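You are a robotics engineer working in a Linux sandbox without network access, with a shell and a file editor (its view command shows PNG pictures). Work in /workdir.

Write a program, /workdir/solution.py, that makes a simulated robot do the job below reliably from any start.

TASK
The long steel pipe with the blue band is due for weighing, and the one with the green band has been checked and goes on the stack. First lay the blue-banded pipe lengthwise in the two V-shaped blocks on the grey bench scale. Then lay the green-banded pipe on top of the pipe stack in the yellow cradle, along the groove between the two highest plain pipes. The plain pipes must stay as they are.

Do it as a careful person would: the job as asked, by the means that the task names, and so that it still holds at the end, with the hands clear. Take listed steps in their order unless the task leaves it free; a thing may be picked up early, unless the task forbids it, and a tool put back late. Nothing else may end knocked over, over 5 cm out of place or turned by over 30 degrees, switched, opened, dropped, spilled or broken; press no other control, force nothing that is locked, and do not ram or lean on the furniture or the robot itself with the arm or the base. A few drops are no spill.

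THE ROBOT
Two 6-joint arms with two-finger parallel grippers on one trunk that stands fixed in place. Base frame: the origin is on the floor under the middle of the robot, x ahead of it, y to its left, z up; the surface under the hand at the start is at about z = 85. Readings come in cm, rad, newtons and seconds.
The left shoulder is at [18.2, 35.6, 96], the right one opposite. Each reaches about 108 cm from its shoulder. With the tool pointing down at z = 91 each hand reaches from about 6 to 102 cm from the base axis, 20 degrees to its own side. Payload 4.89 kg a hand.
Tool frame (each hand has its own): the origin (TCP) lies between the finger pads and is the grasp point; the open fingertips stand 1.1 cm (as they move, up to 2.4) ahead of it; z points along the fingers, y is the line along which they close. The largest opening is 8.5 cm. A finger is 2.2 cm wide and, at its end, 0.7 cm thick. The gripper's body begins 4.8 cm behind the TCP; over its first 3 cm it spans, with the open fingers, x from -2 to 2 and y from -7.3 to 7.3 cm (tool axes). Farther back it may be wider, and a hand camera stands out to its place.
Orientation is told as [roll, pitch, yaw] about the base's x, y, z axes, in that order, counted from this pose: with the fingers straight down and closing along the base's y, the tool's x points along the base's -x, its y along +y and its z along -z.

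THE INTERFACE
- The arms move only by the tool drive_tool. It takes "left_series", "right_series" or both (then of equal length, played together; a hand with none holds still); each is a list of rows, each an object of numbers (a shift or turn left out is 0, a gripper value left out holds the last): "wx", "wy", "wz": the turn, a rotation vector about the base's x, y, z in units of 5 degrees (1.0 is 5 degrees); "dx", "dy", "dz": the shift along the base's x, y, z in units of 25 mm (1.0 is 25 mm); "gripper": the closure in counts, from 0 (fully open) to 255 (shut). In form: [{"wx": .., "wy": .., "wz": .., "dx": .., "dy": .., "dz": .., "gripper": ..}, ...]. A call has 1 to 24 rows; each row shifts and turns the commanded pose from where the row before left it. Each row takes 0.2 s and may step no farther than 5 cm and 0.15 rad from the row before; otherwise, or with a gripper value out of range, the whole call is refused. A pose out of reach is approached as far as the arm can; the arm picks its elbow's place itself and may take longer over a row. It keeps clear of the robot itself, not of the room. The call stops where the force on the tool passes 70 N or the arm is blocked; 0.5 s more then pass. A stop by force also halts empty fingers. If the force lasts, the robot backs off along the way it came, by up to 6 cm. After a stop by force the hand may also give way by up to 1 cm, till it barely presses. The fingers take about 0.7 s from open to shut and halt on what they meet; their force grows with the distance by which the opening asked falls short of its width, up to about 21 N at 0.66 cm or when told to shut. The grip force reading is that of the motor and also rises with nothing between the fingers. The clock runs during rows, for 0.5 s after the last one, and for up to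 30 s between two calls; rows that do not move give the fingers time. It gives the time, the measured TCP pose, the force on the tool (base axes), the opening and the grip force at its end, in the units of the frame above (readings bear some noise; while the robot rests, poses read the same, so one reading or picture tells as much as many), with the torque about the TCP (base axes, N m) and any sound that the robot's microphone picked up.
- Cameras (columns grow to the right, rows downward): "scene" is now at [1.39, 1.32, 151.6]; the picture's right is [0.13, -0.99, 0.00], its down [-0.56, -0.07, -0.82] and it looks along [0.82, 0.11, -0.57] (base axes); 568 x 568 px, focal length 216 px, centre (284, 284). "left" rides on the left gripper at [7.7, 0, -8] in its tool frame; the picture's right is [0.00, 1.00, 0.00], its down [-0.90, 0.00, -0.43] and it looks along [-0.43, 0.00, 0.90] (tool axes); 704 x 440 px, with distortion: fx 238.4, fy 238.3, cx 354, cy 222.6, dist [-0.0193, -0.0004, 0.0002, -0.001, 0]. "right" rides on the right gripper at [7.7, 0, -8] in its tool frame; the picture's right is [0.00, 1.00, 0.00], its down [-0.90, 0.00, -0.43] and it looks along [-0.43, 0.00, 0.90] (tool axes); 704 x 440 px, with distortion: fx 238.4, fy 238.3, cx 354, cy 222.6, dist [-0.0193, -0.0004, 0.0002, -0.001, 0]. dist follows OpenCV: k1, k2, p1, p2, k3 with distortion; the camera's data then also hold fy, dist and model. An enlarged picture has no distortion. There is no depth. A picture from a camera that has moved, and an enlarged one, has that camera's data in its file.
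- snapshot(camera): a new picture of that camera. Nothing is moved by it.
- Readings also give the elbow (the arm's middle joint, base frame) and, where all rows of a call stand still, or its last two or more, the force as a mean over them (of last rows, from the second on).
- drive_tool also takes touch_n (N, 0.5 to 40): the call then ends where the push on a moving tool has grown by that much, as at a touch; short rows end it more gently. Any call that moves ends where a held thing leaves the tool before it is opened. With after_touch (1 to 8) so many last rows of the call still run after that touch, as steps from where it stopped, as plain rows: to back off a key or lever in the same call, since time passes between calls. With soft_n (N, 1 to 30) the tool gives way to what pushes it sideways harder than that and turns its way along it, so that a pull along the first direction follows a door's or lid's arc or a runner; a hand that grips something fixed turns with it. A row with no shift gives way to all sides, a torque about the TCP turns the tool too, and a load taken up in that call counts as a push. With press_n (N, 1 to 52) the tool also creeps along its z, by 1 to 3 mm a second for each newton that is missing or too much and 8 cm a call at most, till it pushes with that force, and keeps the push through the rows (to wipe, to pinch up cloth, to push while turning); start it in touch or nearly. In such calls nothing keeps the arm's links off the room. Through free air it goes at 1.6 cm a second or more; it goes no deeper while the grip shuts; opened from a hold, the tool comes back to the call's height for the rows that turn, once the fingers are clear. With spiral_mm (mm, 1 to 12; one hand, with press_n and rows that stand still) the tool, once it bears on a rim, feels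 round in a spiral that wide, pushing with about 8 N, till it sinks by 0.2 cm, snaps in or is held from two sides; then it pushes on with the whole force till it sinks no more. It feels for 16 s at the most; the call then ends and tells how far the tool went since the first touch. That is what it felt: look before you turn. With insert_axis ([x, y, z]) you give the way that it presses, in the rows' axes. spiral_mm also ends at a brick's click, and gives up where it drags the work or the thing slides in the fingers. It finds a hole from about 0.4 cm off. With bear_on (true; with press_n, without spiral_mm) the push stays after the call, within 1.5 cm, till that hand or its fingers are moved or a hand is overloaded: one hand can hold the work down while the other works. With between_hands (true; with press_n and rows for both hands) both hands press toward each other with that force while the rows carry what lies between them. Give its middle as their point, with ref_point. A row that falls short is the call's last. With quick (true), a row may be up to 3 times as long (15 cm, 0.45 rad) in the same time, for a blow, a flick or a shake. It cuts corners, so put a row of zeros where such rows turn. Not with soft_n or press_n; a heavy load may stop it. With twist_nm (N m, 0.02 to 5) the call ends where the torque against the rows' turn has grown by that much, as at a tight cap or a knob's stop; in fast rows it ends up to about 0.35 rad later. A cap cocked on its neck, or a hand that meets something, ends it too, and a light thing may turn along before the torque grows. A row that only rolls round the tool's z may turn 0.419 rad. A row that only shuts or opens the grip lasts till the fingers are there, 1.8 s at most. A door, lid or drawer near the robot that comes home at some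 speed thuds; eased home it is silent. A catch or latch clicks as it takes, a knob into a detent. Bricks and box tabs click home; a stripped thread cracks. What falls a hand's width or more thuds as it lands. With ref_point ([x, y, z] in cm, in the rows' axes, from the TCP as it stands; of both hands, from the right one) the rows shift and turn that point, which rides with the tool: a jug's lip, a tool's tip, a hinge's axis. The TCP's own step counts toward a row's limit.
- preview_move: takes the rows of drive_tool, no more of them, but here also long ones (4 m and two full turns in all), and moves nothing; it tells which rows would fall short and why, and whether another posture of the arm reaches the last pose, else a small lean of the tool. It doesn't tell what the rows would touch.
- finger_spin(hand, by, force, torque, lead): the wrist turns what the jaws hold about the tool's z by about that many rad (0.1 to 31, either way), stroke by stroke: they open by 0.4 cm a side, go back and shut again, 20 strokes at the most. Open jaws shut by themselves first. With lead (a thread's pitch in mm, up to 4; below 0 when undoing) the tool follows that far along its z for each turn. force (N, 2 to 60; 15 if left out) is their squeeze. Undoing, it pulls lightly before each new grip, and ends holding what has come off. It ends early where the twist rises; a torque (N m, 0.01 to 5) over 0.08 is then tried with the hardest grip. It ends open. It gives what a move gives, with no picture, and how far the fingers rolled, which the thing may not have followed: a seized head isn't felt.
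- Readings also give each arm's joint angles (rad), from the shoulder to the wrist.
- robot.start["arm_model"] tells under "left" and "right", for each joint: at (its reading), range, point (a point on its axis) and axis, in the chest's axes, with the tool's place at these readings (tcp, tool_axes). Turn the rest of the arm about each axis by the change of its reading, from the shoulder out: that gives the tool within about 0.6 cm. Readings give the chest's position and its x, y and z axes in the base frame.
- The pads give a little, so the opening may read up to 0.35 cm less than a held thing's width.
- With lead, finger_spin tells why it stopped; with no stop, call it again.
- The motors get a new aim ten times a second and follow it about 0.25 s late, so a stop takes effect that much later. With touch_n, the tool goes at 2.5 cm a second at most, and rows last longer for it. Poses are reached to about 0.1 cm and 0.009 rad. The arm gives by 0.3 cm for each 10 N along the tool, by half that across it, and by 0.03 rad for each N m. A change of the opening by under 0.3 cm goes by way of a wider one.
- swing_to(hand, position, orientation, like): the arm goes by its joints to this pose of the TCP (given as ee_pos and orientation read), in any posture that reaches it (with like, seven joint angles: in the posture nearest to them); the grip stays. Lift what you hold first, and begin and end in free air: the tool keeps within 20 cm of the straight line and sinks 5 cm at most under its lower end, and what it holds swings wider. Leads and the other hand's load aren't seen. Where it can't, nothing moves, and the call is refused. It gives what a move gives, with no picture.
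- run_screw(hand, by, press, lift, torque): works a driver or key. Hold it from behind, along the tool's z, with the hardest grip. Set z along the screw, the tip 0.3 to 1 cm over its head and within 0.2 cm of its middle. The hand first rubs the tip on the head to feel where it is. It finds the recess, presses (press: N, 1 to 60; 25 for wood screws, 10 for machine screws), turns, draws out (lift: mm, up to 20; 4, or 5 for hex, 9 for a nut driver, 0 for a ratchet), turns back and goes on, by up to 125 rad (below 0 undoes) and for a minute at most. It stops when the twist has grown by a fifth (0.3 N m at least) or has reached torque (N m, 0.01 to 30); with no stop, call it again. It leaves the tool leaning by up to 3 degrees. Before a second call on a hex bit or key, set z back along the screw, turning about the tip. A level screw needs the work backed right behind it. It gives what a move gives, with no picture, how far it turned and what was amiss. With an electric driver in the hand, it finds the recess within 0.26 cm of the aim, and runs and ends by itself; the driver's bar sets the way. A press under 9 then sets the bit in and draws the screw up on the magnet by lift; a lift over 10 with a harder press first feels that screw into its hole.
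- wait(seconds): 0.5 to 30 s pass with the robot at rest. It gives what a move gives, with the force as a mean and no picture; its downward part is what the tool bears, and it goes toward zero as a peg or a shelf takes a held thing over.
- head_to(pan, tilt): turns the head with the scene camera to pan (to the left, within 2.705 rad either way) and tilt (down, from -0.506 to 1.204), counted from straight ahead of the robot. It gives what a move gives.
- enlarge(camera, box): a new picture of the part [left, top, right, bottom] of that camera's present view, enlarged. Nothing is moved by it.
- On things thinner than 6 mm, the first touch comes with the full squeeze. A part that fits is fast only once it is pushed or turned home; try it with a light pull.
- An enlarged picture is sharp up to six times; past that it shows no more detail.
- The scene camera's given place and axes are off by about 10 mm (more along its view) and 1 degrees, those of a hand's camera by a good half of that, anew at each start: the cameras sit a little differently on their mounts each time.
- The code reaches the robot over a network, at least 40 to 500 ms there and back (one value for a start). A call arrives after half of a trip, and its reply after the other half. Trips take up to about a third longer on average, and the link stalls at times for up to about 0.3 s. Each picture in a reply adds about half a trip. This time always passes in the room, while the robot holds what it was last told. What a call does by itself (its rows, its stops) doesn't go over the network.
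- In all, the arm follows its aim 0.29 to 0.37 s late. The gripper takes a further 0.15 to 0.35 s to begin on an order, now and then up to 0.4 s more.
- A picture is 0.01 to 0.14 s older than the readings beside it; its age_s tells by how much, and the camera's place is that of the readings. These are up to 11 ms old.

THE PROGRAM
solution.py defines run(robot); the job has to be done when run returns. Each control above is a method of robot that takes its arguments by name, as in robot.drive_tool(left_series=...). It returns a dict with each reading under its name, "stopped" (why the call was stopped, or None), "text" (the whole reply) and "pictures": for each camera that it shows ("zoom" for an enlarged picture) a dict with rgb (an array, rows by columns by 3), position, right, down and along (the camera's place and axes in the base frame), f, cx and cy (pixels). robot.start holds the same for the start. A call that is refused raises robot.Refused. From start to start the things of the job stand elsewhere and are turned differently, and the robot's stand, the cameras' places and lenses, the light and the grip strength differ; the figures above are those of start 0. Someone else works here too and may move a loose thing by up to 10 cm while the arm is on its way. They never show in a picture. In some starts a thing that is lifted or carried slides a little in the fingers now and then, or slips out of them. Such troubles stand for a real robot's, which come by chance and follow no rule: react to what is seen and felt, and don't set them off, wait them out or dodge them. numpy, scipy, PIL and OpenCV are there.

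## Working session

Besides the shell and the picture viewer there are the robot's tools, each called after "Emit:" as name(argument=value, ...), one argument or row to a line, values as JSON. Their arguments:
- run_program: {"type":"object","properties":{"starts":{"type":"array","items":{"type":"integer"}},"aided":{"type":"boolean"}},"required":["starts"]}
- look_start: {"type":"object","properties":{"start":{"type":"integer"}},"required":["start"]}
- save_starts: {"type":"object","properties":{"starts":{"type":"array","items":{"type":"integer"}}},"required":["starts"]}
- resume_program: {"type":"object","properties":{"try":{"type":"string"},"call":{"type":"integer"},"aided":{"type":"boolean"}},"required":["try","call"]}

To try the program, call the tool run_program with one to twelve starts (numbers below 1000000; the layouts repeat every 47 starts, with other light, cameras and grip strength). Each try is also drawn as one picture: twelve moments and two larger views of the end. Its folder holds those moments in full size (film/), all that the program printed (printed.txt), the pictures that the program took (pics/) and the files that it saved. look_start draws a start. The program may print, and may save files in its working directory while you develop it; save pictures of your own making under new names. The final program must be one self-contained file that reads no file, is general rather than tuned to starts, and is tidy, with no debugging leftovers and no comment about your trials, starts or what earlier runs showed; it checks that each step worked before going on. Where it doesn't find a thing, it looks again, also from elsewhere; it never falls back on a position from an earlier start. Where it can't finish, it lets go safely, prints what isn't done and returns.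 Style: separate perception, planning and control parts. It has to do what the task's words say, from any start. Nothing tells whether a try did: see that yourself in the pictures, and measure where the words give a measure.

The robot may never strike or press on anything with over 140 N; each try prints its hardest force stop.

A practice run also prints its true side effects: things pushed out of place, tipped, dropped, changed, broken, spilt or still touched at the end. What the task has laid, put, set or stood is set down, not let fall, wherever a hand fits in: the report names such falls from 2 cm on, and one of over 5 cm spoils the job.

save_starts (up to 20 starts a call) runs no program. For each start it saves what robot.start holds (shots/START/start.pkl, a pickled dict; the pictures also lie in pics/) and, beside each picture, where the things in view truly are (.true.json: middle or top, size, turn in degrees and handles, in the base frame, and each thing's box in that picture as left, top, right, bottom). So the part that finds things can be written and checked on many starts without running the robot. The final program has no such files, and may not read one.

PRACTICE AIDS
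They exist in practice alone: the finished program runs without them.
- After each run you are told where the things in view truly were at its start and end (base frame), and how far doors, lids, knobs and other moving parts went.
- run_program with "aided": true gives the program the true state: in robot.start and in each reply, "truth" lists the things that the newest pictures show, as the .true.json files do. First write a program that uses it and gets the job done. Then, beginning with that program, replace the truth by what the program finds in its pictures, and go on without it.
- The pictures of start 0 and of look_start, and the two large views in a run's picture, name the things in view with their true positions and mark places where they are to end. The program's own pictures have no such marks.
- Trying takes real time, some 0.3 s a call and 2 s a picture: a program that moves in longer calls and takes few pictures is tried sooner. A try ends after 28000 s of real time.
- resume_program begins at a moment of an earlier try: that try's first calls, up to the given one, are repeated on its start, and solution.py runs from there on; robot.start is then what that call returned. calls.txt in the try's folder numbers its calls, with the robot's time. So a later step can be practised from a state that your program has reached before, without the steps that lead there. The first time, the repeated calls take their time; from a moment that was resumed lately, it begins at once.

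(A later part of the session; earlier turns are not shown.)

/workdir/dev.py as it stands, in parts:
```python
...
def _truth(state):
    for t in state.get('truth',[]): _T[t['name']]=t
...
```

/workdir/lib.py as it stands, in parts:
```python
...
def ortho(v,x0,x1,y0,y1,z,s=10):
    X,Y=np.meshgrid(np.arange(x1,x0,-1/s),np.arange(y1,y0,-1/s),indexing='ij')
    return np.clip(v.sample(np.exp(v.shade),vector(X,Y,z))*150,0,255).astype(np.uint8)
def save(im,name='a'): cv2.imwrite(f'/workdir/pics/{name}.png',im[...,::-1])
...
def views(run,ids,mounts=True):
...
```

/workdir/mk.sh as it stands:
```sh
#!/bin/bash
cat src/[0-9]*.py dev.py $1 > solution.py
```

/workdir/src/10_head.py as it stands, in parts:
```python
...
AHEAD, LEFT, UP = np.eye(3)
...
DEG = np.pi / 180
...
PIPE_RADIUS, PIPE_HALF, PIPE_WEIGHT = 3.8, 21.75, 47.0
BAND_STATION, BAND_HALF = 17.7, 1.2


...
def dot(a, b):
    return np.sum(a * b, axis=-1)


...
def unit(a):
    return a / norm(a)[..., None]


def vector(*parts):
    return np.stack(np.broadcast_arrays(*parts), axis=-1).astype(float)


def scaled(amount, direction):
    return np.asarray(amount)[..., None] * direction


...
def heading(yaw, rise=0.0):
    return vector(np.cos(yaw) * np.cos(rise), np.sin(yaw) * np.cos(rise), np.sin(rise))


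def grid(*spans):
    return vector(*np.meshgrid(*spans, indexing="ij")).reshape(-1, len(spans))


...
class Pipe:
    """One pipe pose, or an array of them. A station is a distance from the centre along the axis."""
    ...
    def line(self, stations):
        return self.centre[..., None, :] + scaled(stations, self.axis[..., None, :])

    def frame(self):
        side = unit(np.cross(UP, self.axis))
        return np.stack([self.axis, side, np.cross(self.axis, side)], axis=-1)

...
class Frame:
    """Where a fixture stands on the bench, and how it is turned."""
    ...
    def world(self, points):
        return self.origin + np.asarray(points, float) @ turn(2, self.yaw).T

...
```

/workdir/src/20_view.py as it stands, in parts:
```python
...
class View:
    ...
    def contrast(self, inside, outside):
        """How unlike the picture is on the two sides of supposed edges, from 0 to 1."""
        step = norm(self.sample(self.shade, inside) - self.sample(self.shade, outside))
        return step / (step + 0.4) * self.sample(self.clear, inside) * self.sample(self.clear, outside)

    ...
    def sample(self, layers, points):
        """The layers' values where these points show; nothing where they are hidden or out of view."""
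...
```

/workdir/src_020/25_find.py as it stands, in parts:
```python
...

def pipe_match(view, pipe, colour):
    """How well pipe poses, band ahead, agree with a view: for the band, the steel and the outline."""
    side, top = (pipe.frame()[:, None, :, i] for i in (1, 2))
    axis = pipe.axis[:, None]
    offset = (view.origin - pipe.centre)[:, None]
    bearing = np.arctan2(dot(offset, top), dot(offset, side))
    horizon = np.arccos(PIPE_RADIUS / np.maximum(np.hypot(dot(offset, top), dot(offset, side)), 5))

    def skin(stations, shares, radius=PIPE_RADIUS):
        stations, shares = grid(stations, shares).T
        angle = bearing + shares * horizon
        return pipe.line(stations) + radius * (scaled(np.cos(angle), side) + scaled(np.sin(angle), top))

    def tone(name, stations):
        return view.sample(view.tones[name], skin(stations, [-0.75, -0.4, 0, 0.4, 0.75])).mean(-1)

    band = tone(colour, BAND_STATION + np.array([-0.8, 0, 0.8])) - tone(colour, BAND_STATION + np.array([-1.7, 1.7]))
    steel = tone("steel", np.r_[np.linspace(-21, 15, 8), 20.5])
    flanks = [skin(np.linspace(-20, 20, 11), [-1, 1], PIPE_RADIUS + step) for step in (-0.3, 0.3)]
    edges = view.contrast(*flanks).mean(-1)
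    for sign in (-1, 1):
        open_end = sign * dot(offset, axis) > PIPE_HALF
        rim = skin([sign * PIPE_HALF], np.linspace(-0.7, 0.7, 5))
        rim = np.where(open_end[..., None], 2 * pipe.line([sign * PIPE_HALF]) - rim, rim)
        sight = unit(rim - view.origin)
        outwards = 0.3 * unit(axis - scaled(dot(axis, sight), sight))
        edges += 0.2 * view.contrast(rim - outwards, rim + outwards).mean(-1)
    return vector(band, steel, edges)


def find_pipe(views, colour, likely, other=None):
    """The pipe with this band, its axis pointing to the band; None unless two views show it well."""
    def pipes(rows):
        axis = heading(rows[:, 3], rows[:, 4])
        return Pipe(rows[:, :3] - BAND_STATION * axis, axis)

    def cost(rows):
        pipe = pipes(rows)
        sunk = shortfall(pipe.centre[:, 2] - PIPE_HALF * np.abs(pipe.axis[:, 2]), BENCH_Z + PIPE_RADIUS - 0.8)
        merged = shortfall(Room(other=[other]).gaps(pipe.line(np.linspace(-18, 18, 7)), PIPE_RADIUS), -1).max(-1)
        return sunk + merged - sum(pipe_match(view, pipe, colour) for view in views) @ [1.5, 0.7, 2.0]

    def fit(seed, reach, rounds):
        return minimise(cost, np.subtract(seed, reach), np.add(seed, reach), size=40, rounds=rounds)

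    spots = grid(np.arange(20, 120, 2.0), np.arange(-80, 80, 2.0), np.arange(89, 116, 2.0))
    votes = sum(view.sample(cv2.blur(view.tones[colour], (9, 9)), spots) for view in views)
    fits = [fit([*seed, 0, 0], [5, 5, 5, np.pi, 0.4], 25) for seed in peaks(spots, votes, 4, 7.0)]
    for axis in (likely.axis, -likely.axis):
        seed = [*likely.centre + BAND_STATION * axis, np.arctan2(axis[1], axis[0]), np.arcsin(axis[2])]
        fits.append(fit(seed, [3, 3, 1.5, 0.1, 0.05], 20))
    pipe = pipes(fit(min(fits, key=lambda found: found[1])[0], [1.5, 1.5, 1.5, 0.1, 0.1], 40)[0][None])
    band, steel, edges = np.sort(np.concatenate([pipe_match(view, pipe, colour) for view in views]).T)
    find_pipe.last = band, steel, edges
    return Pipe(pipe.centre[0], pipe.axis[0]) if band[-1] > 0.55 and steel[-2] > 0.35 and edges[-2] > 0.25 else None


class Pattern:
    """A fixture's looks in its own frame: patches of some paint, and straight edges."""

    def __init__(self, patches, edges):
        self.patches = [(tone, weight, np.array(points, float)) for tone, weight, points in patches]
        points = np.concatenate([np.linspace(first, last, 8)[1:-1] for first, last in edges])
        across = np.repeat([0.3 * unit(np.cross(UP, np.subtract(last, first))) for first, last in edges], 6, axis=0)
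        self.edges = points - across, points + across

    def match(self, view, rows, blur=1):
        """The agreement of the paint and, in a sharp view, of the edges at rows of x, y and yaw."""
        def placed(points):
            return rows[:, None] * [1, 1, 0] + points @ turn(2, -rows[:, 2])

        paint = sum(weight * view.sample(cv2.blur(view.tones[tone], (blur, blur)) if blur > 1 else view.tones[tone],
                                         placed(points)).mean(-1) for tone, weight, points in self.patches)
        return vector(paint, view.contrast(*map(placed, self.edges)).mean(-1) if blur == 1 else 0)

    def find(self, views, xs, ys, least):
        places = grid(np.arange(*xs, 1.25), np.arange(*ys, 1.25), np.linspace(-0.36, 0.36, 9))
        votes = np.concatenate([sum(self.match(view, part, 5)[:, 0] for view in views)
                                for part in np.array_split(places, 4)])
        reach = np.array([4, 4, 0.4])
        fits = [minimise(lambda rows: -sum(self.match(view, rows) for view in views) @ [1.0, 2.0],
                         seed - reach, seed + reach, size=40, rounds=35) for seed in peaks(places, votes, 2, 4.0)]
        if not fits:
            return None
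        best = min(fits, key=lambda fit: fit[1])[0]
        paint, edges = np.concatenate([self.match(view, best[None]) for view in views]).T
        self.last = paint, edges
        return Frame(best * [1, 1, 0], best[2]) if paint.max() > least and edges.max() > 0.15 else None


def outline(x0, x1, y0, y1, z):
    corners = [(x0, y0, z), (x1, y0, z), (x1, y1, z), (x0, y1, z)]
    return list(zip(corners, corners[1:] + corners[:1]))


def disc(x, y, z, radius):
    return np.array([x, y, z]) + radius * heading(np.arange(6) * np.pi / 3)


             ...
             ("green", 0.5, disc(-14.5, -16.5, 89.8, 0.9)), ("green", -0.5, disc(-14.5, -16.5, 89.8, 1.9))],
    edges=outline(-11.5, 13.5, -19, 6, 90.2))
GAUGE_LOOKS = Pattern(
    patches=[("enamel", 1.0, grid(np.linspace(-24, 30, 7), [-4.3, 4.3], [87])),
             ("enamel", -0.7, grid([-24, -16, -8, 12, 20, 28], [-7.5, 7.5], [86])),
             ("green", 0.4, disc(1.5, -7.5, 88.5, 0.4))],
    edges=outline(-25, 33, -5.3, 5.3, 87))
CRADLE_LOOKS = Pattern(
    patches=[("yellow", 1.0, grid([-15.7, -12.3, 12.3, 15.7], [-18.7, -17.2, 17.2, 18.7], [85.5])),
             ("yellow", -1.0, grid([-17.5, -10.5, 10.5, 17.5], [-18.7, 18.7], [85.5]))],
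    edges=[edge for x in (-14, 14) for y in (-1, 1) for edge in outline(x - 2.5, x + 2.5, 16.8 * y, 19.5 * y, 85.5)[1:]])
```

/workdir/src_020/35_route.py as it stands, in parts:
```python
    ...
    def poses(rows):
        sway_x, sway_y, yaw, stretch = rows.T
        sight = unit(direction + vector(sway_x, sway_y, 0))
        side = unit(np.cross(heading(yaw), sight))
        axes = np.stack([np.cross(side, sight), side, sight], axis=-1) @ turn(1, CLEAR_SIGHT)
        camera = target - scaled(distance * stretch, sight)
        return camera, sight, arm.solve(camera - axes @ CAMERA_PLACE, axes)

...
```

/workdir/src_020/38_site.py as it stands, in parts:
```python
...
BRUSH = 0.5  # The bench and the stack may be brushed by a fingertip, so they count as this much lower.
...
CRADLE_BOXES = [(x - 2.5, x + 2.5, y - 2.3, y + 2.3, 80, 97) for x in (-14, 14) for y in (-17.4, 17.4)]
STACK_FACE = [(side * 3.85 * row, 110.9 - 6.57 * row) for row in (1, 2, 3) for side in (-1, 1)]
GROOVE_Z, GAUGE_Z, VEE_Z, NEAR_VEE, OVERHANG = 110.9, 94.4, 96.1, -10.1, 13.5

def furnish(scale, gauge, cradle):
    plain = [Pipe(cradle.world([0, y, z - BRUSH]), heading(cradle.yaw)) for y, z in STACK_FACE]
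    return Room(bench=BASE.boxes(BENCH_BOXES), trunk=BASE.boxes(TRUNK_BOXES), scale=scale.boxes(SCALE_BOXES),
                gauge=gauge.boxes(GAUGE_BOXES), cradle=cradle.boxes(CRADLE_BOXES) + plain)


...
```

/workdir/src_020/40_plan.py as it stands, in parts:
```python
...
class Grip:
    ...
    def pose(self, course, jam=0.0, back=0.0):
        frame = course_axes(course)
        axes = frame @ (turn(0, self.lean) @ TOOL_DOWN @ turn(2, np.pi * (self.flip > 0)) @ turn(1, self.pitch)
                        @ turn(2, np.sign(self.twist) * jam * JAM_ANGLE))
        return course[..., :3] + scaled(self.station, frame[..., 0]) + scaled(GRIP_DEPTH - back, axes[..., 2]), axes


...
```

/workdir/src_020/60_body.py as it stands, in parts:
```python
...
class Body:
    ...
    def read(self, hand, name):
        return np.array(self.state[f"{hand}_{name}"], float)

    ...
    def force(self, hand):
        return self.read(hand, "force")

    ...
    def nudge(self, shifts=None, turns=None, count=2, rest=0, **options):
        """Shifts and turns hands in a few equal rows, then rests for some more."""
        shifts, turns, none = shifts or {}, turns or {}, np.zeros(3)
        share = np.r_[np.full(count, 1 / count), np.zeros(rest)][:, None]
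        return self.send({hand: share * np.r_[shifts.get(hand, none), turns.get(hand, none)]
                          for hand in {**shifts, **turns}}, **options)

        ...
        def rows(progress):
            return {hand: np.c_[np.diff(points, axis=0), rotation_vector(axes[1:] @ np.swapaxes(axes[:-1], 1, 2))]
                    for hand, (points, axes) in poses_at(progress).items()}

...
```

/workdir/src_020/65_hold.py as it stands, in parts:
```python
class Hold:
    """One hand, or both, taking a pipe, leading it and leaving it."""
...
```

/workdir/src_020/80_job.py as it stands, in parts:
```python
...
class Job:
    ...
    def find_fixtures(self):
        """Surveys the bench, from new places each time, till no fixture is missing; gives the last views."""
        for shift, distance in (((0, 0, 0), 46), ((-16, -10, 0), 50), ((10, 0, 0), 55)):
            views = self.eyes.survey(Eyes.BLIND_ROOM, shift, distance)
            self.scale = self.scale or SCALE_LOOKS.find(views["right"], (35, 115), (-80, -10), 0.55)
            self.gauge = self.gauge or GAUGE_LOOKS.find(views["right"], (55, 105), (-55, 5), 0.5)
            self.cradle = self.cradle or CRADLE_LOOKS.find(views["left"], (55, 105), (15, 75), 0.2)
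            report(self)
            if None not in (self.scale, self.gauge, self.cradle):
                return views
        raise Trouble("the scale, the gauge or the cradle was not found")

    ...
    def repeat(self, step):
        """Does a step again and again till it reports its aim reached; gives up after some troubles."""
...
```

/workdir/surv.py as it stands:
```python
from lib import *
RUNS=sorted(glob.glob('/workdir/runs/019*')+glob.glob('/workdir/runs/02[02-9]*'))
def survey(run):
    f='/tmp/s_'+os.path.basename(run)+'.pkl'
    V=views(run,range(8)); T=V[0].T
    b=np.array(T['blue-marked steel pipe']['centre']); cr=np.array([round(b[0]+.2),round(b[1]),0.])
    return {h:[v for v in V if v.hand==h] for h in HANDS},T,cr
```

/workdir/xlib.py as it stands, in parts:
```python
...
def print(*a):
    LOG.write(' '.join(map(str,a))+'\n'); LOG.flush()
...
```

View /workdir/pics/a.png

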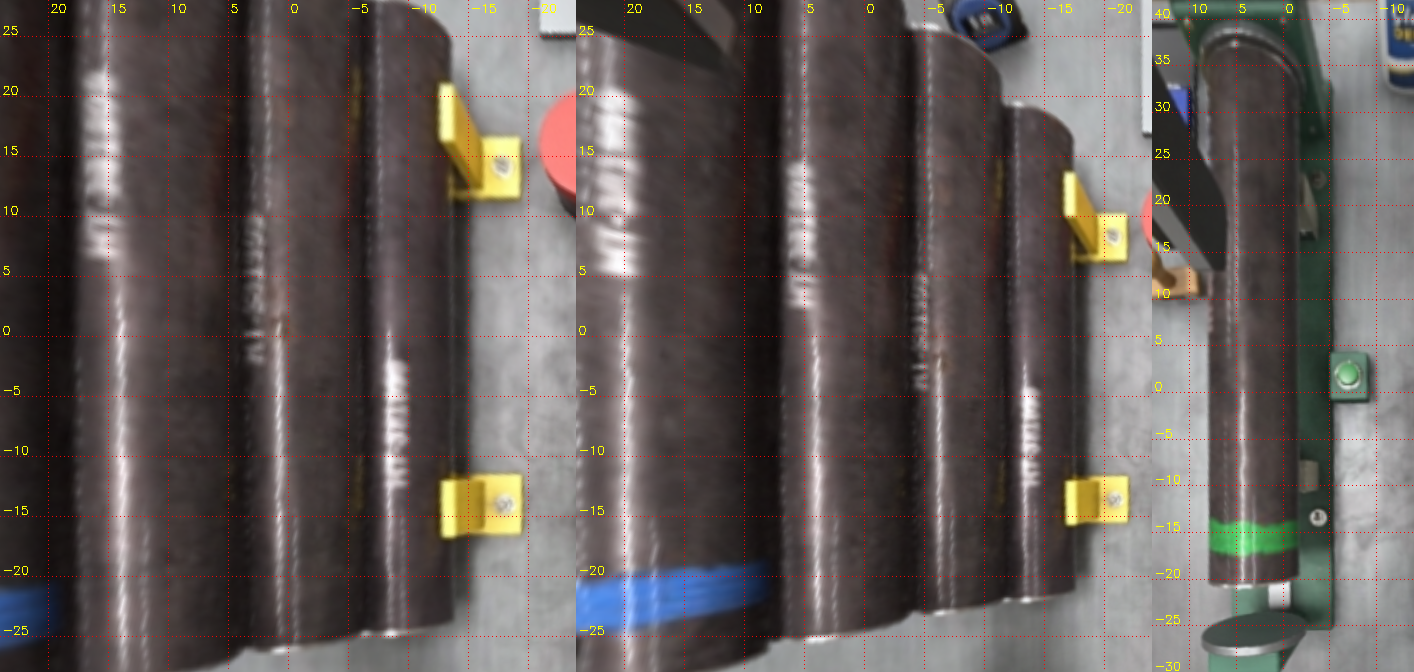

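```bash
cd /workdir; cat > a.py <<'E'
from surv import *
acc={}
for run in RUNS:
    V,T,cr=survey(run)
    if cr[0]!=76 or cr[1]!=45: continue
    for i in range(4):
        for z in (87,):
            acc.setdefault((i,z),[]).append(ortho(V['right'][i],cr[0]-32,cr[0]+42,cr[1]-70-13,cr[1]-70+13,z,12))
ims=[]
for k,a in acc.items():
    im=np.median(a,0).astype(np.uint8).copy(); s=12
    for x in range(-30,42,5):
        r=(42-x)*s; im[r,::4]=(255,0,0); cv2.putText(im,str(x),(2,r-2),0,0.4,(255,255,0),1)
    for y in range(-10,11,5):
        c=(13-y)*s; im[::4,c]=(255,0,0); cv2.putText(im,str(y),(c+2,12),0,0.4,(255,255,0),1)
    ims.append(im)
save(np.hstack(ims))
E
python a.py
```

```text
(no output)
```

View /workdir/pics/a.png

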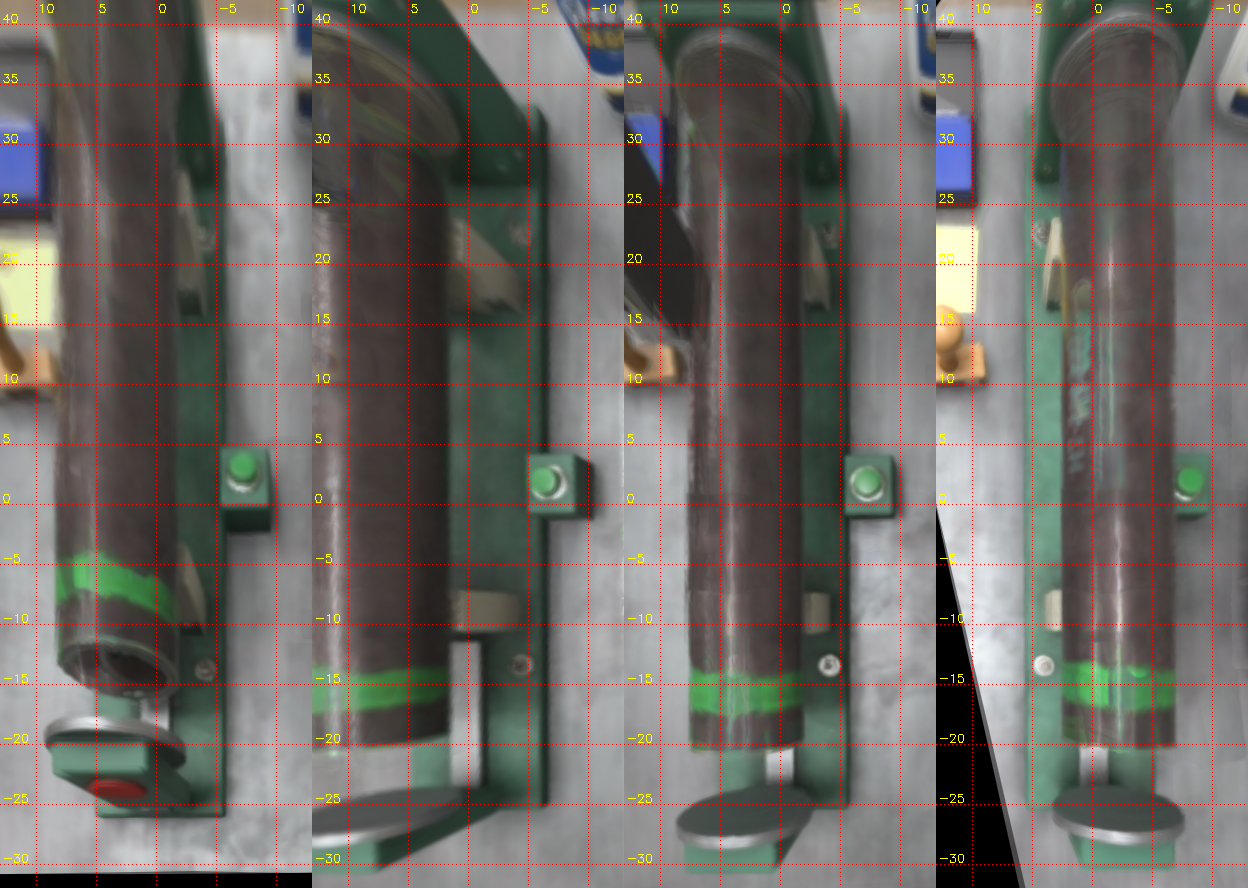

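```bash
cd /workdir; python - <<'E'
p='src/25_find.py'; s=open(p).read()
a=s.index('def pipe_match'); b=s.index('def find_pipe')
s=s[:a]+'''def pipe_skin(view, pipe, stations, shares, radius=PIPE_RADIUS):
    """Points on the side of pipes that a view sees; shares run from -1 to 1 between the two flanks."""
    side, top = (pipe.frame()[:, None, :, i] for i in (1, 2))
    offset = (view.origin - pipe.centre)[:, None]
    bearing = np.arctan2(dot(offset, top), dot(offset, side))
    horizon = np.arccos(PIPE_RADIUS / np.maximum(np.hypot(dot(offset, top), dot(offset, side)), 5))
    stations, shares = grid(stations, shares).T
    angle = bearing + shares * horizon
    return pipe.line(stations) + radius * (scaled(np.cos(angle), side) + scaled(np.sin(angle), top))


def outline_match(view, pipe):
    """How well a view shows the flanks and rims of pipe poses."""
    flanks = [pipe_skin(view, pipe, np.linspace(-20, 20, 11), [-1, 1], PIPE_RADIUS + step) for step in (-0.3, 0.3)]
    edges, axis = view.contrast(*flanks).mean(-1), pipe.axis[:, None]
    for sign in (-1, 1):
        open_end = sign * dot((view.origin - pipe.centre)[:, None], axis) > PIPE_HALF
        rim = pipe_skin(view, pipe, [sign * PIPE_HALF], np.linspace(-0.7, 0.7, 5))
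        rim = np.where(open_end[..., None], 2 * pipe.line([sign * PIPE_HALF]) - rim, rim)
        sight = unit(rim - view.origin)
        outwards = 0.3 * unit(axis - scaled(dot(axis, sight), sight))
        edges += 0.2 * view.contrast(rim - outwards, rim + outwards).mean(-1)
    return edges


def pipe_match(view, pipe, colour):
    """How well pipe poses, band ahead, agree with a view: for the band, the steel and the outline."""
    def tone(name, stations):
        return view.sample(view.tones[name], pipe_skin(view, pipe, stations, [-0.75, -0.4, 0, 0.4, 0.75])).mean(-1)

    band = tone(colour, BAND_STATION + np.array([-0.8, 0, 0.8])) - tone(colour, BAND_STATION + np.array([-1.7, 1.7]))
    return vector(band, tone("steel", np.r_[np.linspace(-21, 15, 8), 20.5]), outline_match(view, pipe))


'''+s[b:]
s=s.replace('''"""A fixture's looks in its own frame: patches of some paint, and straight edges."""

    def __init__(self, patches, edges):
''','''"""A fixture's looks in its own frame: patches of some paint, straight edges and the centres of pipes in it."""

    def __init__(self, patches, edges, pipes=()):
        self.pipes = np.reshape(pipes, (-1, 3))
''')
s=s.replace('''        return vector(paint, view.contrast(*map(placed, self.edges)).mean(-1) if blur == 1 else 0)
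''','''        if blur > 1:
            return vector(paint, 0)
        edges = view.contrast(*map(placed, self.edges)).mean(-1)
        if len(self.pipes):
            pipes = Pipe(placed(self.pipes).reshape(-1, 3), np.repeat(heading(rows[:, 2]), len(self.pipes), axis=0))
            edges += 2 * outline_match(view, pipes).reshape(len(rows), -1).mean(-1)
        return vector(paint, edges)
''')
s=s.replace("edges=outline(-25, 33, -5.3, 5.3, 87))","edges=outline(-25, 33, -5.5, 5.5, 87) + outline(-0.9, 4.1, -9.4, -5.5, 87.8))")
s=s.replace("85.5)[1:]])","85.5)[1:]],\n    pipes=STACK_FACE)")
open(p,'w').write(s)
p='src/10_head.py'; s=open(p).read()
s=s.replace("BAND_STATION, BAND_HALF = 17.7, 1.2\n","BAND_STATION = 17.7\nSTACK_FACE = [(0, side * 3.85 * row, 110.9 - 6.57 * row) for row in (1, 2, 3) for side in (-1, 1)]\n")
open(p,'w').write(s)
p='src/38_site.py'; s=open(p).read()
s=s.replace("STACK_FACE = [(side * 3.85 * row, 110.9 - 6.57 * row) for row in (1, 2, 3) for side in (-1, 1)]\n","")
s=s.replace("cradle.world([0, y, z - BRUSH]), heading(cradle.yaw)) for y, z in STACK_FACE]","cradle.world(centre) - BRUSH * UP, heading(cradle.yaw)) for centre in STACK_FACE]")
open(p,'w').write(s)
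E
cat > t7.py <<'E'
from surv import *
from multiprocessing import Pool
def one(run):
    V,T,cr=survey(run); t=time.process_time()
    c=CRADLE_LOOKS.find(V['left'],(55,105),(15,75),0.0); t=time.process_time()-t
    g=GAUGE_LOOKS.find(V['right'],(55,105),(-55,5),0.0)
    f=lambda c,o:'None' if c is None else '%5.2f %5.2f %5.2f'%(*(c.origin-o)[:2],c.yaw/DEG)
    return '%s cradle %s p%.2f e%.2f %.1fs | gauge %s p%.2f e%.2f'%(run[-12:],f(c,cr),*np.max(CRADLE_LOOKS.last,1),t,f(g,cr-[0,70,0]),*np.max(GAUGE_LOOKS.last,1))
with Pool(2) as p:
    for l in p.imap(one,RUNS): print(l)
E
OMP_NUM_THREADS=1 python t7.py
```

```text
s/019_start1 cradle  0.15  0.16 -0.29 p0.45 e1.53 1.3s | gauge  0.03  0.16  1.39 p1.01 e0.50
/019_start10 cradle  0.16  0.07 -0.36 p0.50 e1.67 1.2s | gauge  0.04 -0.24 -0.32 p1.03 e0.47
/019_start16 cradle  0.07 -0.18 -0.52 p0.47 e1.63 1.3s | gauge  0.05 -0.37 -0.83 p0.80 e0.50
/019_start19 cradle  0.03  0.16 -0.19 p0.50 e1.46 1.2s | gauge  0.00 -0.44 -0.00 p1.18 e0.37
/019_start23 cradle  0.29  0.02 -0.42 p0.52 e1.59 1.3s | gauge -0.11 -0.30  0.42 p1.04 e0.49
/019_start24 cradle -0.23 -0.22 -0.18 p0.53 e1.45 1.3s | gauge -0.07 -0.30 -0.82 p0.82 e0.48
/019_start27 cradle  0.19  0.32 -0.14 p0.46 e1.62 1.3s | gauge  0.06 -0.05  0.00 p0.85 e0.52
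/019_start32 cradle  0.04  0.35  0.02 p0.50 e1.57 1.3s | gauge -0.12 -0.14  0.76 p0.97 e0.47
s/019_start4 cradle  0.03 -0.01 -0.38 p0.50 e1.63 1.3s | gauge -0.25 -0.34 -0.09 p1.10 e0.42
/019_start43 cradle  0.17 -0.33 -0.06 p0.48 e1.46 1.3s | gauge -0.34 -0.28  0.46 p0.94 e0.50
s/019_start6 cradle  0.29 -0.00 -0.48 p0.47 e1.58 1.3s | gauge  0.21 -0.05 -0.78 p0.90 e0.50
s/019_start9 cradle  0.28  0.17  0.03 p0.50 e1.63 1.3s | gauge -0.06 -0.22 -1.10 p0.82 e0.48
/020_start10 cradle  0.15  0.05 -0.46 p0.50 e1.66 1.3s | gauge  0.16 -0.26 -0.76 p1.02 e0.45
/020_start13 cradle  0.24  0.05 -0.44 p0.50 e1.54 1.3s | gauge -0.10 -0.31  0.45 p1.10 e0.41
/020_start14 cradle  0.24 -0.04 -0.01 p0.50 e1.60 1.2s | gauge  2.96 -0.09  0.83 p0.74 e0.33
/020_start27 cradle  0.12  0.31 -0.02 p0.47 e1.63 1.3s | gauge  0.09 -0.09 -0.05 p0.86 e0.52
/020_start28 cradle  0.04  0.12 -0.11 p0.52 e1.57 1.3s | gauge  0.09 -0.33  0.09 p0.82 e0.45
/020_start30 cradle  0.08  0.19 -0.18 p0.33 e1.46 1.3s | gauge -0.02 -0.04  1.31 p0.81 e0.40
/020_start31 cradle  0.12  0.17 -0.19 p0.21 e1.45 1.3s | gauge -0.04 -0.28  0.36 p1.18 e0.37
/020_start33 cradle -0.04 -0.14  0.00 p0.50 e1.47 1.3s | gauge -0.02 -0.12  0.48 p0.85 e0.52
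/020_start43 cradle  0.04 -0.24  0.02 p0.49 e1.44 1.3s | gauge -0.36 -0.27  0.58 p0.94 e0.50
/020_start45 cradle  0.12  0.11  0.19 p0.50 e1.41 1.3s | gauge -0.36 -0.04  1.65 p1.00 e0.48
/020_start46 cradle  0.12  0.22 -0.06 p0.50 e1.55 1.3s | gauge -0.57  0.06  1.39 p0.80 e0.51
s/020_start9 cradle  0.19 -0.02  0.41 p0.56 e1.59 1.3s | gauge -0.05  0.12 -0.50 p0.82 e0.50
022_start163 cradle -0.01 -0.02 -0.02 p0.50 e1.55 1.3s | gauge -0.46 -0.10  2.17 p0.86 e0.51
022_start166 cradle  0.07  0.08  0.01 p0.46 e1.55 1.4s | gauge -0.01 -0.09  0.65 p1.04 e0.52
022_start167 cradle  0.31  0.33 -0.35 p0.50 e1.53 1.3s | gauge -0.01 -0.17  0.15 p1.04 e0.49
022_start170 cradle  0.38  0.03 -0.13 p0.45 e1.68 1.3s | gauge  0.14 -0.08 -0.20 p0.89 e0.49
022_start175 cradle  0.08 -0.10 -0.61 p0.50 e1.62 1.3s | gauge -0.09 -0.19 -1.22 p0.97 e0.54
022_start176 cradle  0.19  0.39  0.19 p0.48 e1.57 1.3s | gauge  0.05 -0.34 -0.10 p0.85 e0.47
022_start177 cradle  0.16  0.08 -0.14 p0.14 e1.41 1.3s | gauge -0.14 -0.28  0.53 p0.90 e0.49
022_start178 cradle  0.07  0.02 -0.01 p0.50 e1.62 1.3s | gauge  0.09 -0.19 -0.29 p0.88 e0.49
022_start179 cradle -0.10 -0.06  0.28 p0.43 e1.46 1.3s | gauge -0.06 -0.02  0.97 p0.96 e0.51
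022_start180 cradle -0.20  0.31 -0.16 p0.48 e1.56 1.3s | gauge -0.31 -0.20  0.40 p0.83 e0.51
022_start182 cradle -0.05 -0.16  0.01 p0.46 e1.45 1.4s | gauge -0.39  0.04  1.87 p1.01 e0.51
022_start183 cradle  0.07  0.17 -0.26 p0.28 e1.33 1.4s | gauge -0.02 -0.14  1.19 p1.00 e0.49
```

```bash
cd /workdir; python - <<'E'
p='src/25_find.py'; s=open(p).read()
s=s.replace("for view in views) @ [1.0, 2.0],","for view in views) @ [self.trust, 2.0],")
s=s.replace("""    def __init__(self, patches, edges, pipes=()):
        self.pipes = np.reshape(pipes, (-1, 3))
""","""    def __init__(self, patches, edges, least, pipes=(), trust=1.0):
        self.least, self.pipes, self.trust = least, np.reshape(pipes, (-1, 3)), trust
""")
s=s.replace("def find(self, views, xs, ys, least):","def find(self, views, xs, ys):")
s=s.replace("""        paint, edges = np.concatenate([self.match(view, best[None]) for view in views]).T
        self.last = paint, edges
        return Frame(best * [1, 1, 0], best[2]) if paint.max() > least and edges.max() > 0.15 else None
""","""        scores = np.concatenate([self.match(view, best[None]) for view in views])
        self.last = scores.T
        return Frame(best * [1, 1, 0], best[2]) if (scores.max(0) > self.least).all() else None
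""")
s=s.replace("edges=outline(-11.5, 13.5, -19, 6, 90.2))","edges=outline(-11.5, 13.5, -19, 6, 90.2), least=(0.55, 0.15))")
s=s.replace("-9.4, -5.5, 87.8))","-9.4, -5.5, 87.8), least=(0.5, 0.15))")
s=s.replace("    pipes=STACK_FACE)","    pipes=STACK_FACE, least=(0.05, 1.0))")
open(p,'w').write(s)
p='src/80_job.py'; s=open(p).read()
s=s.replace(", 0.55)",")").replace("(-55, 5), 0.5)","(-55, 5))").replace("(15, 75), 0.2)","(15, 75))")
open(p,'w').write(s)
E
grep -n "LOOKS.find" src/80_job.py
cat > t7.py <<'E'
from surv import *
from multiprocessing import Pool
import copy
pa=[("enamel", 1.0, grid(np.linspace(-24, 30, 7), [-4.3, 4.3], [87])),("enamel", -0.7, grid([-24, -16, -8, 12, 20, 28], [-7.5, 7.5], [86])),("green", 0.4, disc(1.5, -7.5, 88.5, 0.4))]
sides=[((x0,y,87),(x1,y,87)) for y in(-5.5,5.5) for x0,x1 in((-27,0),(4,35))]
near=[((-25,-6.5,87),(-25,6.5,87))]
key=outline(-0.9, 4.1, -9.4, -5.5, 87.8)
rail=[((-25,y,88.3),(-15,y,88.3)) for y in(-1.15,1.15)]
anv=outline(-26,-24,-3,3,97.5)
VAR={'a':Pattern(pa,outline(-25, 33, -5.5, 5.5, 87)+key,(0,0),trust=.3),
 'b':Pattern(pa,sides+near+key[:2]+key[3:],(0,0),trust=1),
 'c':Pattern(pa,sides+near+key[:2]+key[3:],(0,0),trust=.3),
 'd':Pattern(pa,sides+near*2+key[:2]+key[3:],(0,0),trust=.15),
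 }
def one(run):
    V,T,cr=survey(run); out=[]
    for k,P in VAR.items():
        g=P.find(V['right'],(55,105),(-55,5)); out.append([*(g.origin-cr+[0,70,0])[:2],g.yaw/DEG])
    return out
with Pool(2) as p: R=np.array(p.map(one,RUNS))
for i,k in enumerate(VAR): print(k,'mean',R[:,i].mean(0).round(2),'sd',R[:,i].std(0).round(2),'max',np.abs(R[:,i]).max(0).round(2),R[14,i].round(2))
E
OMP_NUM_THREADS=1 python t7.py
```

```text
55:            self.scale = self.scale or SCALE_LOOKS.find(views["right"], (35, 115), (-80, -10))
56:            self.gauge = self.gauge or GAUGE_LOOKS.find(views["right"], (55, 105), (-55, 5))
57:            self.cradle = self.cradle or CRADLE_LOOKS.find(views["left"], (55, 105), (15, 75))
104:            self.scale = SCALE_LOOKS.find(views, (x - 14, x + 14), (y - 14, y + 14))
a mean [-0.2  -0.15  0.51] sd [0.26 0.14 1.11] max [1.07 0.44 3.7 ] [-1.07 -0.07 -0.55]
b mean [ 0.04 -0.32  0.05] sd [0.51 0.14 0.52] max [2.81 0.48 1.29] [ 2.81 -0.17  0.39]
c mean [-0.13 -0.3   0.09] sd [0.26 0.13 0.57] max [1.12 0.51 1.42] [-1.12 -0.3  -0.11]
d mean [-0.31 -0.29  0.17] sd [0.56 0.14 0.64] max [3.05 0.51 1.53] [-1.15 -0.28  0.05]
```

```bash
cd /workdir; python - <<'E'
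p='src/25_find.py'; s=open(p).read()
s=s.replace("""    edges=outline(-25, 33, -5.5, 5.5, 87) + outline(-0.9, 4.1, -9.4, -5.5, 87.8), least=(0.5, 0.15))""",
"""    edges=[((x, y, 87), (x + 29, y, 87)) for x in (-27, 5) for y in (-5.5, 5.5)] + [((-25, -6.5, 87), (-25, 6.5, 87))]
    + outline(-0.9, 4.1, -9.4, -5.5, 87.8)[:3],
    least=(0.5, 0.15), trust=0.3)""")
s=s.replace("""    corners = [(x0, y0, z), (x1, y0, z), (x1, y1, z), (x0, y1, z)]""","""    corners = [(x0, y1, z), (x0, y0, z), (x1, y0, z), (x1, y1, z)]""")
s=s.replace("19.5 * y, 85.5)[1:]]","19.5 * y, 85.5)]")
s=s.replace("edges=[edge for x in (-14, 14) for y in (-1, 1) for edge in outline(x - 2.5, x + 2.5, 16.8 * y, 19.5 * y, 85.5)]","edges=[edge for x in (-14, 14) for y in (-1, 1) for edge in outline(x - 2.5, x + 2.5, 19.4 * y, 16.6 * y, 85.5)[:3]]")
open(p,'w').write(s)
E
cat > t7.py <<'E'
from surv import *
from multiprocessing import Pool
def one(run):
    V,T,cr=survey(run)
    c=CRADLE_LOOKS.find(V['left'],(55,105),(15,75)); g=GAUGE_LOOKS.find(V['right'],(55,105),(-55,5))
    return [*(c.origin-cr)[:2],c.yaw/DEG,*np.max(CRADLE_LOOKS.last,1),*(g.origin-cr+[0,70,0])[:2],g.yaw/DEG,*np.max(GAUGE_LOOKS.last,1)]
with Pool(2) as p: R=np.array(p.map(one,RUNS))
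np.set_printoptions(suppress=True,precision=2)
print(R.mean(0),R.std(0),R.min(0),R.max(0),sep='\n')
E
OMP_NUM_THREADS=1 python t7.py
for s in 163 183; do echo == $s; grep -B14 -A8 "TROUBLE" runs/022_start$s/log.txt | cut -c1-210; done
```

```text
[ 0.1   0.05 -0.12  0.46  1.55 -0.16 -0.28  0.12  0.92  0.49]
[0.11 0.17 0.23 0.09 0.09 0.27 0.11 0.42 0.12 0.04]
[-0.17 -0.32 -0.65  0.13  1.33 -1.1  -0.47 -0.49  0.57  0.37]
[ 0.3   0.35  0.21  0.53  1.72  0.39 -0.05  1.44  1.18  0.56]
== 163
  216 _twist/take L 43.7 27.6 87.9 F[1, 6, 0] T-1.9 o8.53 R 44.0 0.5 87.8 F[-3, -1, 0] T2.6 o8.53 | [43.9, 7.9, 88.8]  
  217 _twist/_tighten L 43.7 27.7 87.9 F[3, 6, -1] T-2.0 o8.61 R 44.0 0.5 87.8 F[-6, -2, 0] T2.4 o8.59 | [43.9, 7.9, 88.8]  
  219 _twist/_tighten L 43.8 27.7 87.9 F[-6, 13, 1] T-2.2 o8.65 R 44.0 0.4 87.8 F[1, -3, 2] T2.3 o8.59 | [43.9, 7.8, 88.8]  
  220 _twist/_tighten L 43.7 27.7 87.9 F[-3, 12, -2] T-1.8 o8.65 R 44.0 0.4 87.8 F[-2, -4, 5] T2.7 o8.59 | [43.9, 7.8, 88.8]  
  222 _twist/_tighten L 43.7 27.7 87.8 F[3, 9, -4] T-2.7 o8.69 R 44.1 0.3 87.8 F[-4, -8, 0] T3.1 o8.59 | [43.9, 7.7, 88.8]  
  225 _lead/carry L 43.7 28.5 90.5 F[-2, 8, -12] T-2.6 o8.69 R 44.0 1.2 90.3 F[1, -8, -35] T3.0 o8.59 | [43.9, 8.5, 91.3]  
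  LIFT 47.2 -0.69
  226 _meet/carry L 43.6 28.7 91.0 F[-4, 16, -12] T-1.8 o8.59 R 44.0 0.9 90.9 F[5, -15, -34] T2.7 o8.59 | [43.8, 8.2, 91.7]  
  228 _lead/carry L 43.5 31.2 100.1 F[-3, 16, -13] T-1.8 o8.59 R 44.0 3.5 99.9 F[3, -16, -33] T2.6 o8.59 | [43.8, 10.8, 100.7]  
  232 _lead/carry L 38.8 -4.9 104.4 F[-16, 8, -12] T-1.4 o8.53 R 60.6 -22.0 104.8 F[16, -8, -36] T2.4 o8.59 | [55.1, -17.7, 104.9]  
  233 _twist/_tighten L 38.9 -5.1 104.5 F[1, 0, -1] T0.0 o5.28 R 60.7 -21.1 105.5 F[0, 4, 0] T0.0 o7.71 | [54.7, -15.6, 96.4] stopped in row 3 (left hand): the held thing left the tool; the comman 
  235 _twist/_tighten L 38.8 -5.2 104.7 F[0, 0, 0] T-0.0 o0.00 R 60.5 -21.7 104.4 F[0, 0, 0] T-0.0 o0.01 | [63.0, 22.2, 88.8]  
  238 leave L 38.8 -5.2 104.7 F[0, 0, 0] T0.0 o8.52 R 60.5 -21.7 104.4 F[-1, 0, 0] T-0.0 o8.52 | [61.2, 10.5, 88.8]  
  241 leave L 40.2 -3.3 111.7 F[0, 0, 1] T0.0 o8.52 R 61.5 -20.4 111.8 F[0, 0, 1] T-0.0 o8.52 | [61.2, 10.3, 88.8]  
TROUBLE the pipe slipped out of a hand
SEARCH 2 None
SEARCH 4 [61.23, 10.34, 88.44]
SEE v22 blue [[1.0, 1.0], [0.9, 0.9], [0.8, 0.9]] [61.09, 10.2, 88.46] [-8.55, 1.12] err [-0.11, -0.1, -0.34]
SEE v24 scale [65.1, -45.44] -0.18 [65.0, -45.5, 92.3]
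SEE v26 blue [[0.9, 1.0], [0.9, 0.9], [0.9, 0.9]] [61.19, 10.36, 88.49] [-8.96, 1.12] err [-0.01, 0.06, -0.31]
MOVE blue f0.00 u1.2 l s13 l-0 p0 f0 t1 r s-13 l-0 p0 f0 t0 goal [44.31, 4.2, 88.8, 90.93, 0.0, 0.12] z [88.8, 94.86, 92.3, 92.3, 88.8]
  312 go_straight/take L 74.1 8.5 95.4 F[0, 0, 0] T-0.0 o8.52 R 48.4 12.3 95.3 F[0, 0, 0] T0.0 o8.52 | [61.2, 10.3, 88.8]  
  318 _straddle/take L 73.9 8.4 87.9 F[0, 0, 0] T-0.0 o8.52 | [61.2, 10.3, 88.8] stopped in row 24 (left hand): the force on the tool changed by as muc 
== 183
  121 _lead/carry L 78.4 40.6 116.7 F[6, 0, -33] T2.6 o8.63 R 47.8 40.9 116.9 F[-6, 0, -14] T-2.7 o8.67 | [68.0, 40.4, 117.5]  
  125 _lead/carry L 65.6 8.3 96.5 F[3, 9, -33] T2.8 o8.63 R 40.9 -10.2 96.7 F[-3, -9, -13] T-1.6 o8.57 | [57.5, 2.0, 96.9]  
  126 _twist/_tighten L 65.6 8.3 96.6 F[8, 9, -34] T2.7 o8.63 R 40.9 -10.3 96.8 F[-7, -10, -13] T-1.9 o8.57 | [57.6, 2.0, 96.9]  
  129 _lead/carry L 46.4 13.8 92.1 F[-4, 10, -34] T2.6 o8.63 R 44.9 -17.1 92.3 F[3, -10, -12] T-1.7 o8.57 | [46.1, 3.5, 92.4]  
  130 _meet/_lay L 46.5 13.8 91.6 F[-4, 16, -35] T3.0 o8.63 R 44.8 -17.1 91.5 F[4, -16, -13] T-1.5 o8.57 | [46.2, 3.5, 91.7]  
  132 _lead/_lay L 46.3 13.8 89.8 F[-6, 12, -34] T3.0 o8.63 R 44.7 -17.1 89.8 F[6, -11, -12] T-1.4 o8.57 | [46.1, 3.5, 90.0]  
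  134 _twist/_tighten L 45.9 13.9 89.8 F[-6, 7, -35] T1.3 o8.35 R 44.9 -17.2 90.5 F[2, -12, 2] T0.1 o5.81 | [46.2, 3.8, 89.2] stopped in row 3 (right hand): the held thing left the tool; the comma 
  136 _twist/_tighten L 45.9 13.9 89.8 F[-7, 7, -32] T2.5 o8.24 R 45.2 -17.3 90.9 F[4, -9, 6] T-0.3 o4.34 | [46.5, 4.0, 88.8]  
  137 settle/put_down L 45.9 13.9 89.8 F[-10, 8, 6] T2.4 o8.24 | [46.5, 4.0, 88.8]  
  138 settle/put_down L 45.9 13.9 89.8 F[-6, 7, -2] T2.4 o8.24 | [46.5, 4.0, 88.8]  
  139 settle/put_down L 45.9 13.9 89.8 F[-4, 5, 0] T2.3 o8.24 | [46.5, 4.0, 88.8]  
  142 _twist/leave L 45.9 13.8 89.8 F[2, -3, 2] T-1.9 o7.86 | [46.4, 4.1, 88.8]  
  145 leave L 45.9 13.8 88.5 F[3, 0, -1] T-0.1 o8.52 R 45.0 -17.2 91.0 F[1, 0, 0] T-0.0 o8.51 | [46.6, 4.1, 88.8]  
  148 leave L 45.5 13.8 96.0 F[0, 0, 1] T-0.0 o8.52 R 47.9 -17.2 97.2 F[-1, 0, 0] T-0.0 o8.51 | [46.6, 4.1, 88.8]  
TROUBLE the pipe slipped out of a hand
SEARCH 2 [46.71, 4.01, 88.47]
SEE v16 blue [[1.0, 1.0], [0.9, 1.0], [0.8, 1.0]] [46.69, 3.93, 88.9] [-87.63, -0.27] err [0.09, -0.17, 0.1]
SEE v18 scale [83.82, -45.52] 0.54 [84.0, -45.5, 92.3]
SEE v20 blue [[1.0, 1.0], [0.9, 0.9], [0.8, 1.0]] [46.69, 3.91, 88.94] [-87.53, -0.21] err [0.09, -0.19, 0.14]
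MOVE blue f0.00 u5.9 l s19 l3 p-3 f1 t1 r s-11 l-3 p-1 f1 t0 goal [77.56, -45.58, 96.1, 180.54, 0.0, 39.84] z [88.8, 91.85, 100.11, 100.1, 96.1]
  196 go_straight/take L 46.2 23.5 95.2 F[0, 0, 0] T-0.0 o8.52 R 46.7 -7.4 95.3 F[1, -1, 0] T0.0 o8.51 | [46.6, 4.1, 88.8]  
  201 _straddle/take L 45.9 23.1 87.9 F[0, -1, 1] T0.0 o8.52 | [46.6, 4.1, 88.8] stopped in row 23 (left hand): the force on the tool changed by as muc 
  202 _straddle/take L 45.9 23.1 88.0 F[0, -1, 0] T0.0 o8.52 | [46.6, 4.1, 88.8]  
```

```bash
cd /workdir; ls runs/022_start183/pics | wc -l; ls runs/022_start183/pics | head -8; python - <<'E'
from lib import *
v=views('/workdir/runs/022_start183',[8])[0]; print(v.T['blue-marked steel pipe'])
E
cat > x_depth.py <<'E'

_lead0=Hold._lead; _tw0=Hold._twist; _N=[0]
def _shots(self,tag):
    if len(self.grips)<2 or not self.seats: return
    rec={'tag':tag,'time':self.body.state['time'],'grips':{h:astuple(g) for h,g in self.grips.items()},'course':self.course,'turned':dict(self.turned),'seats':self.seats}
    for h in self.grips:
        s=self.body.robot.snapshot(camera=h); _truth(s); p=dict(s['pictures'][h]); p['rgb']=cv2.imencode('.png',p['rgb'])[1]
        rec[h]=(p,self.body.pose(h),self.body.force(h),self.body.read(h,'wrist_torque'),self.body.read(h,'opening'),self.body.read(h,'finger_force'))
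    rec['T']=dict(_T)
    pickle.dump(rec,open('hold%03d.pkl'%_N[0],'wb')); _N[0]+=1
_tight0=Hold._tighten
def _tight(self,tries,slack=0.7):
    if tries==2: self.body.nudge(dict.fromkeys(self.grips,np.zeros(3)),count=1) if len(self.grips)==2 else None; _shots(self,'lead')
    r=_tight0(self,tries,slack)
    if tries>2: _shots(self,'take')
    return r
Hold._tighten=_tight
E
./mk.sh x_depth.py
```

```text
86
000_left.json
000_left.png
000_right.json
000_right.png
000_scene.json
000_scene.png
002_right.json
002_right.png
{'name': 'blue-marked steel pipe', 'centre': [80.8, 45.0, 110.9], 'size': [7.6, 43.5, 7.6], 'yaw': -90.0, 'tilt': 0, 'foot_top_z': [107.1, 114.8]}
```

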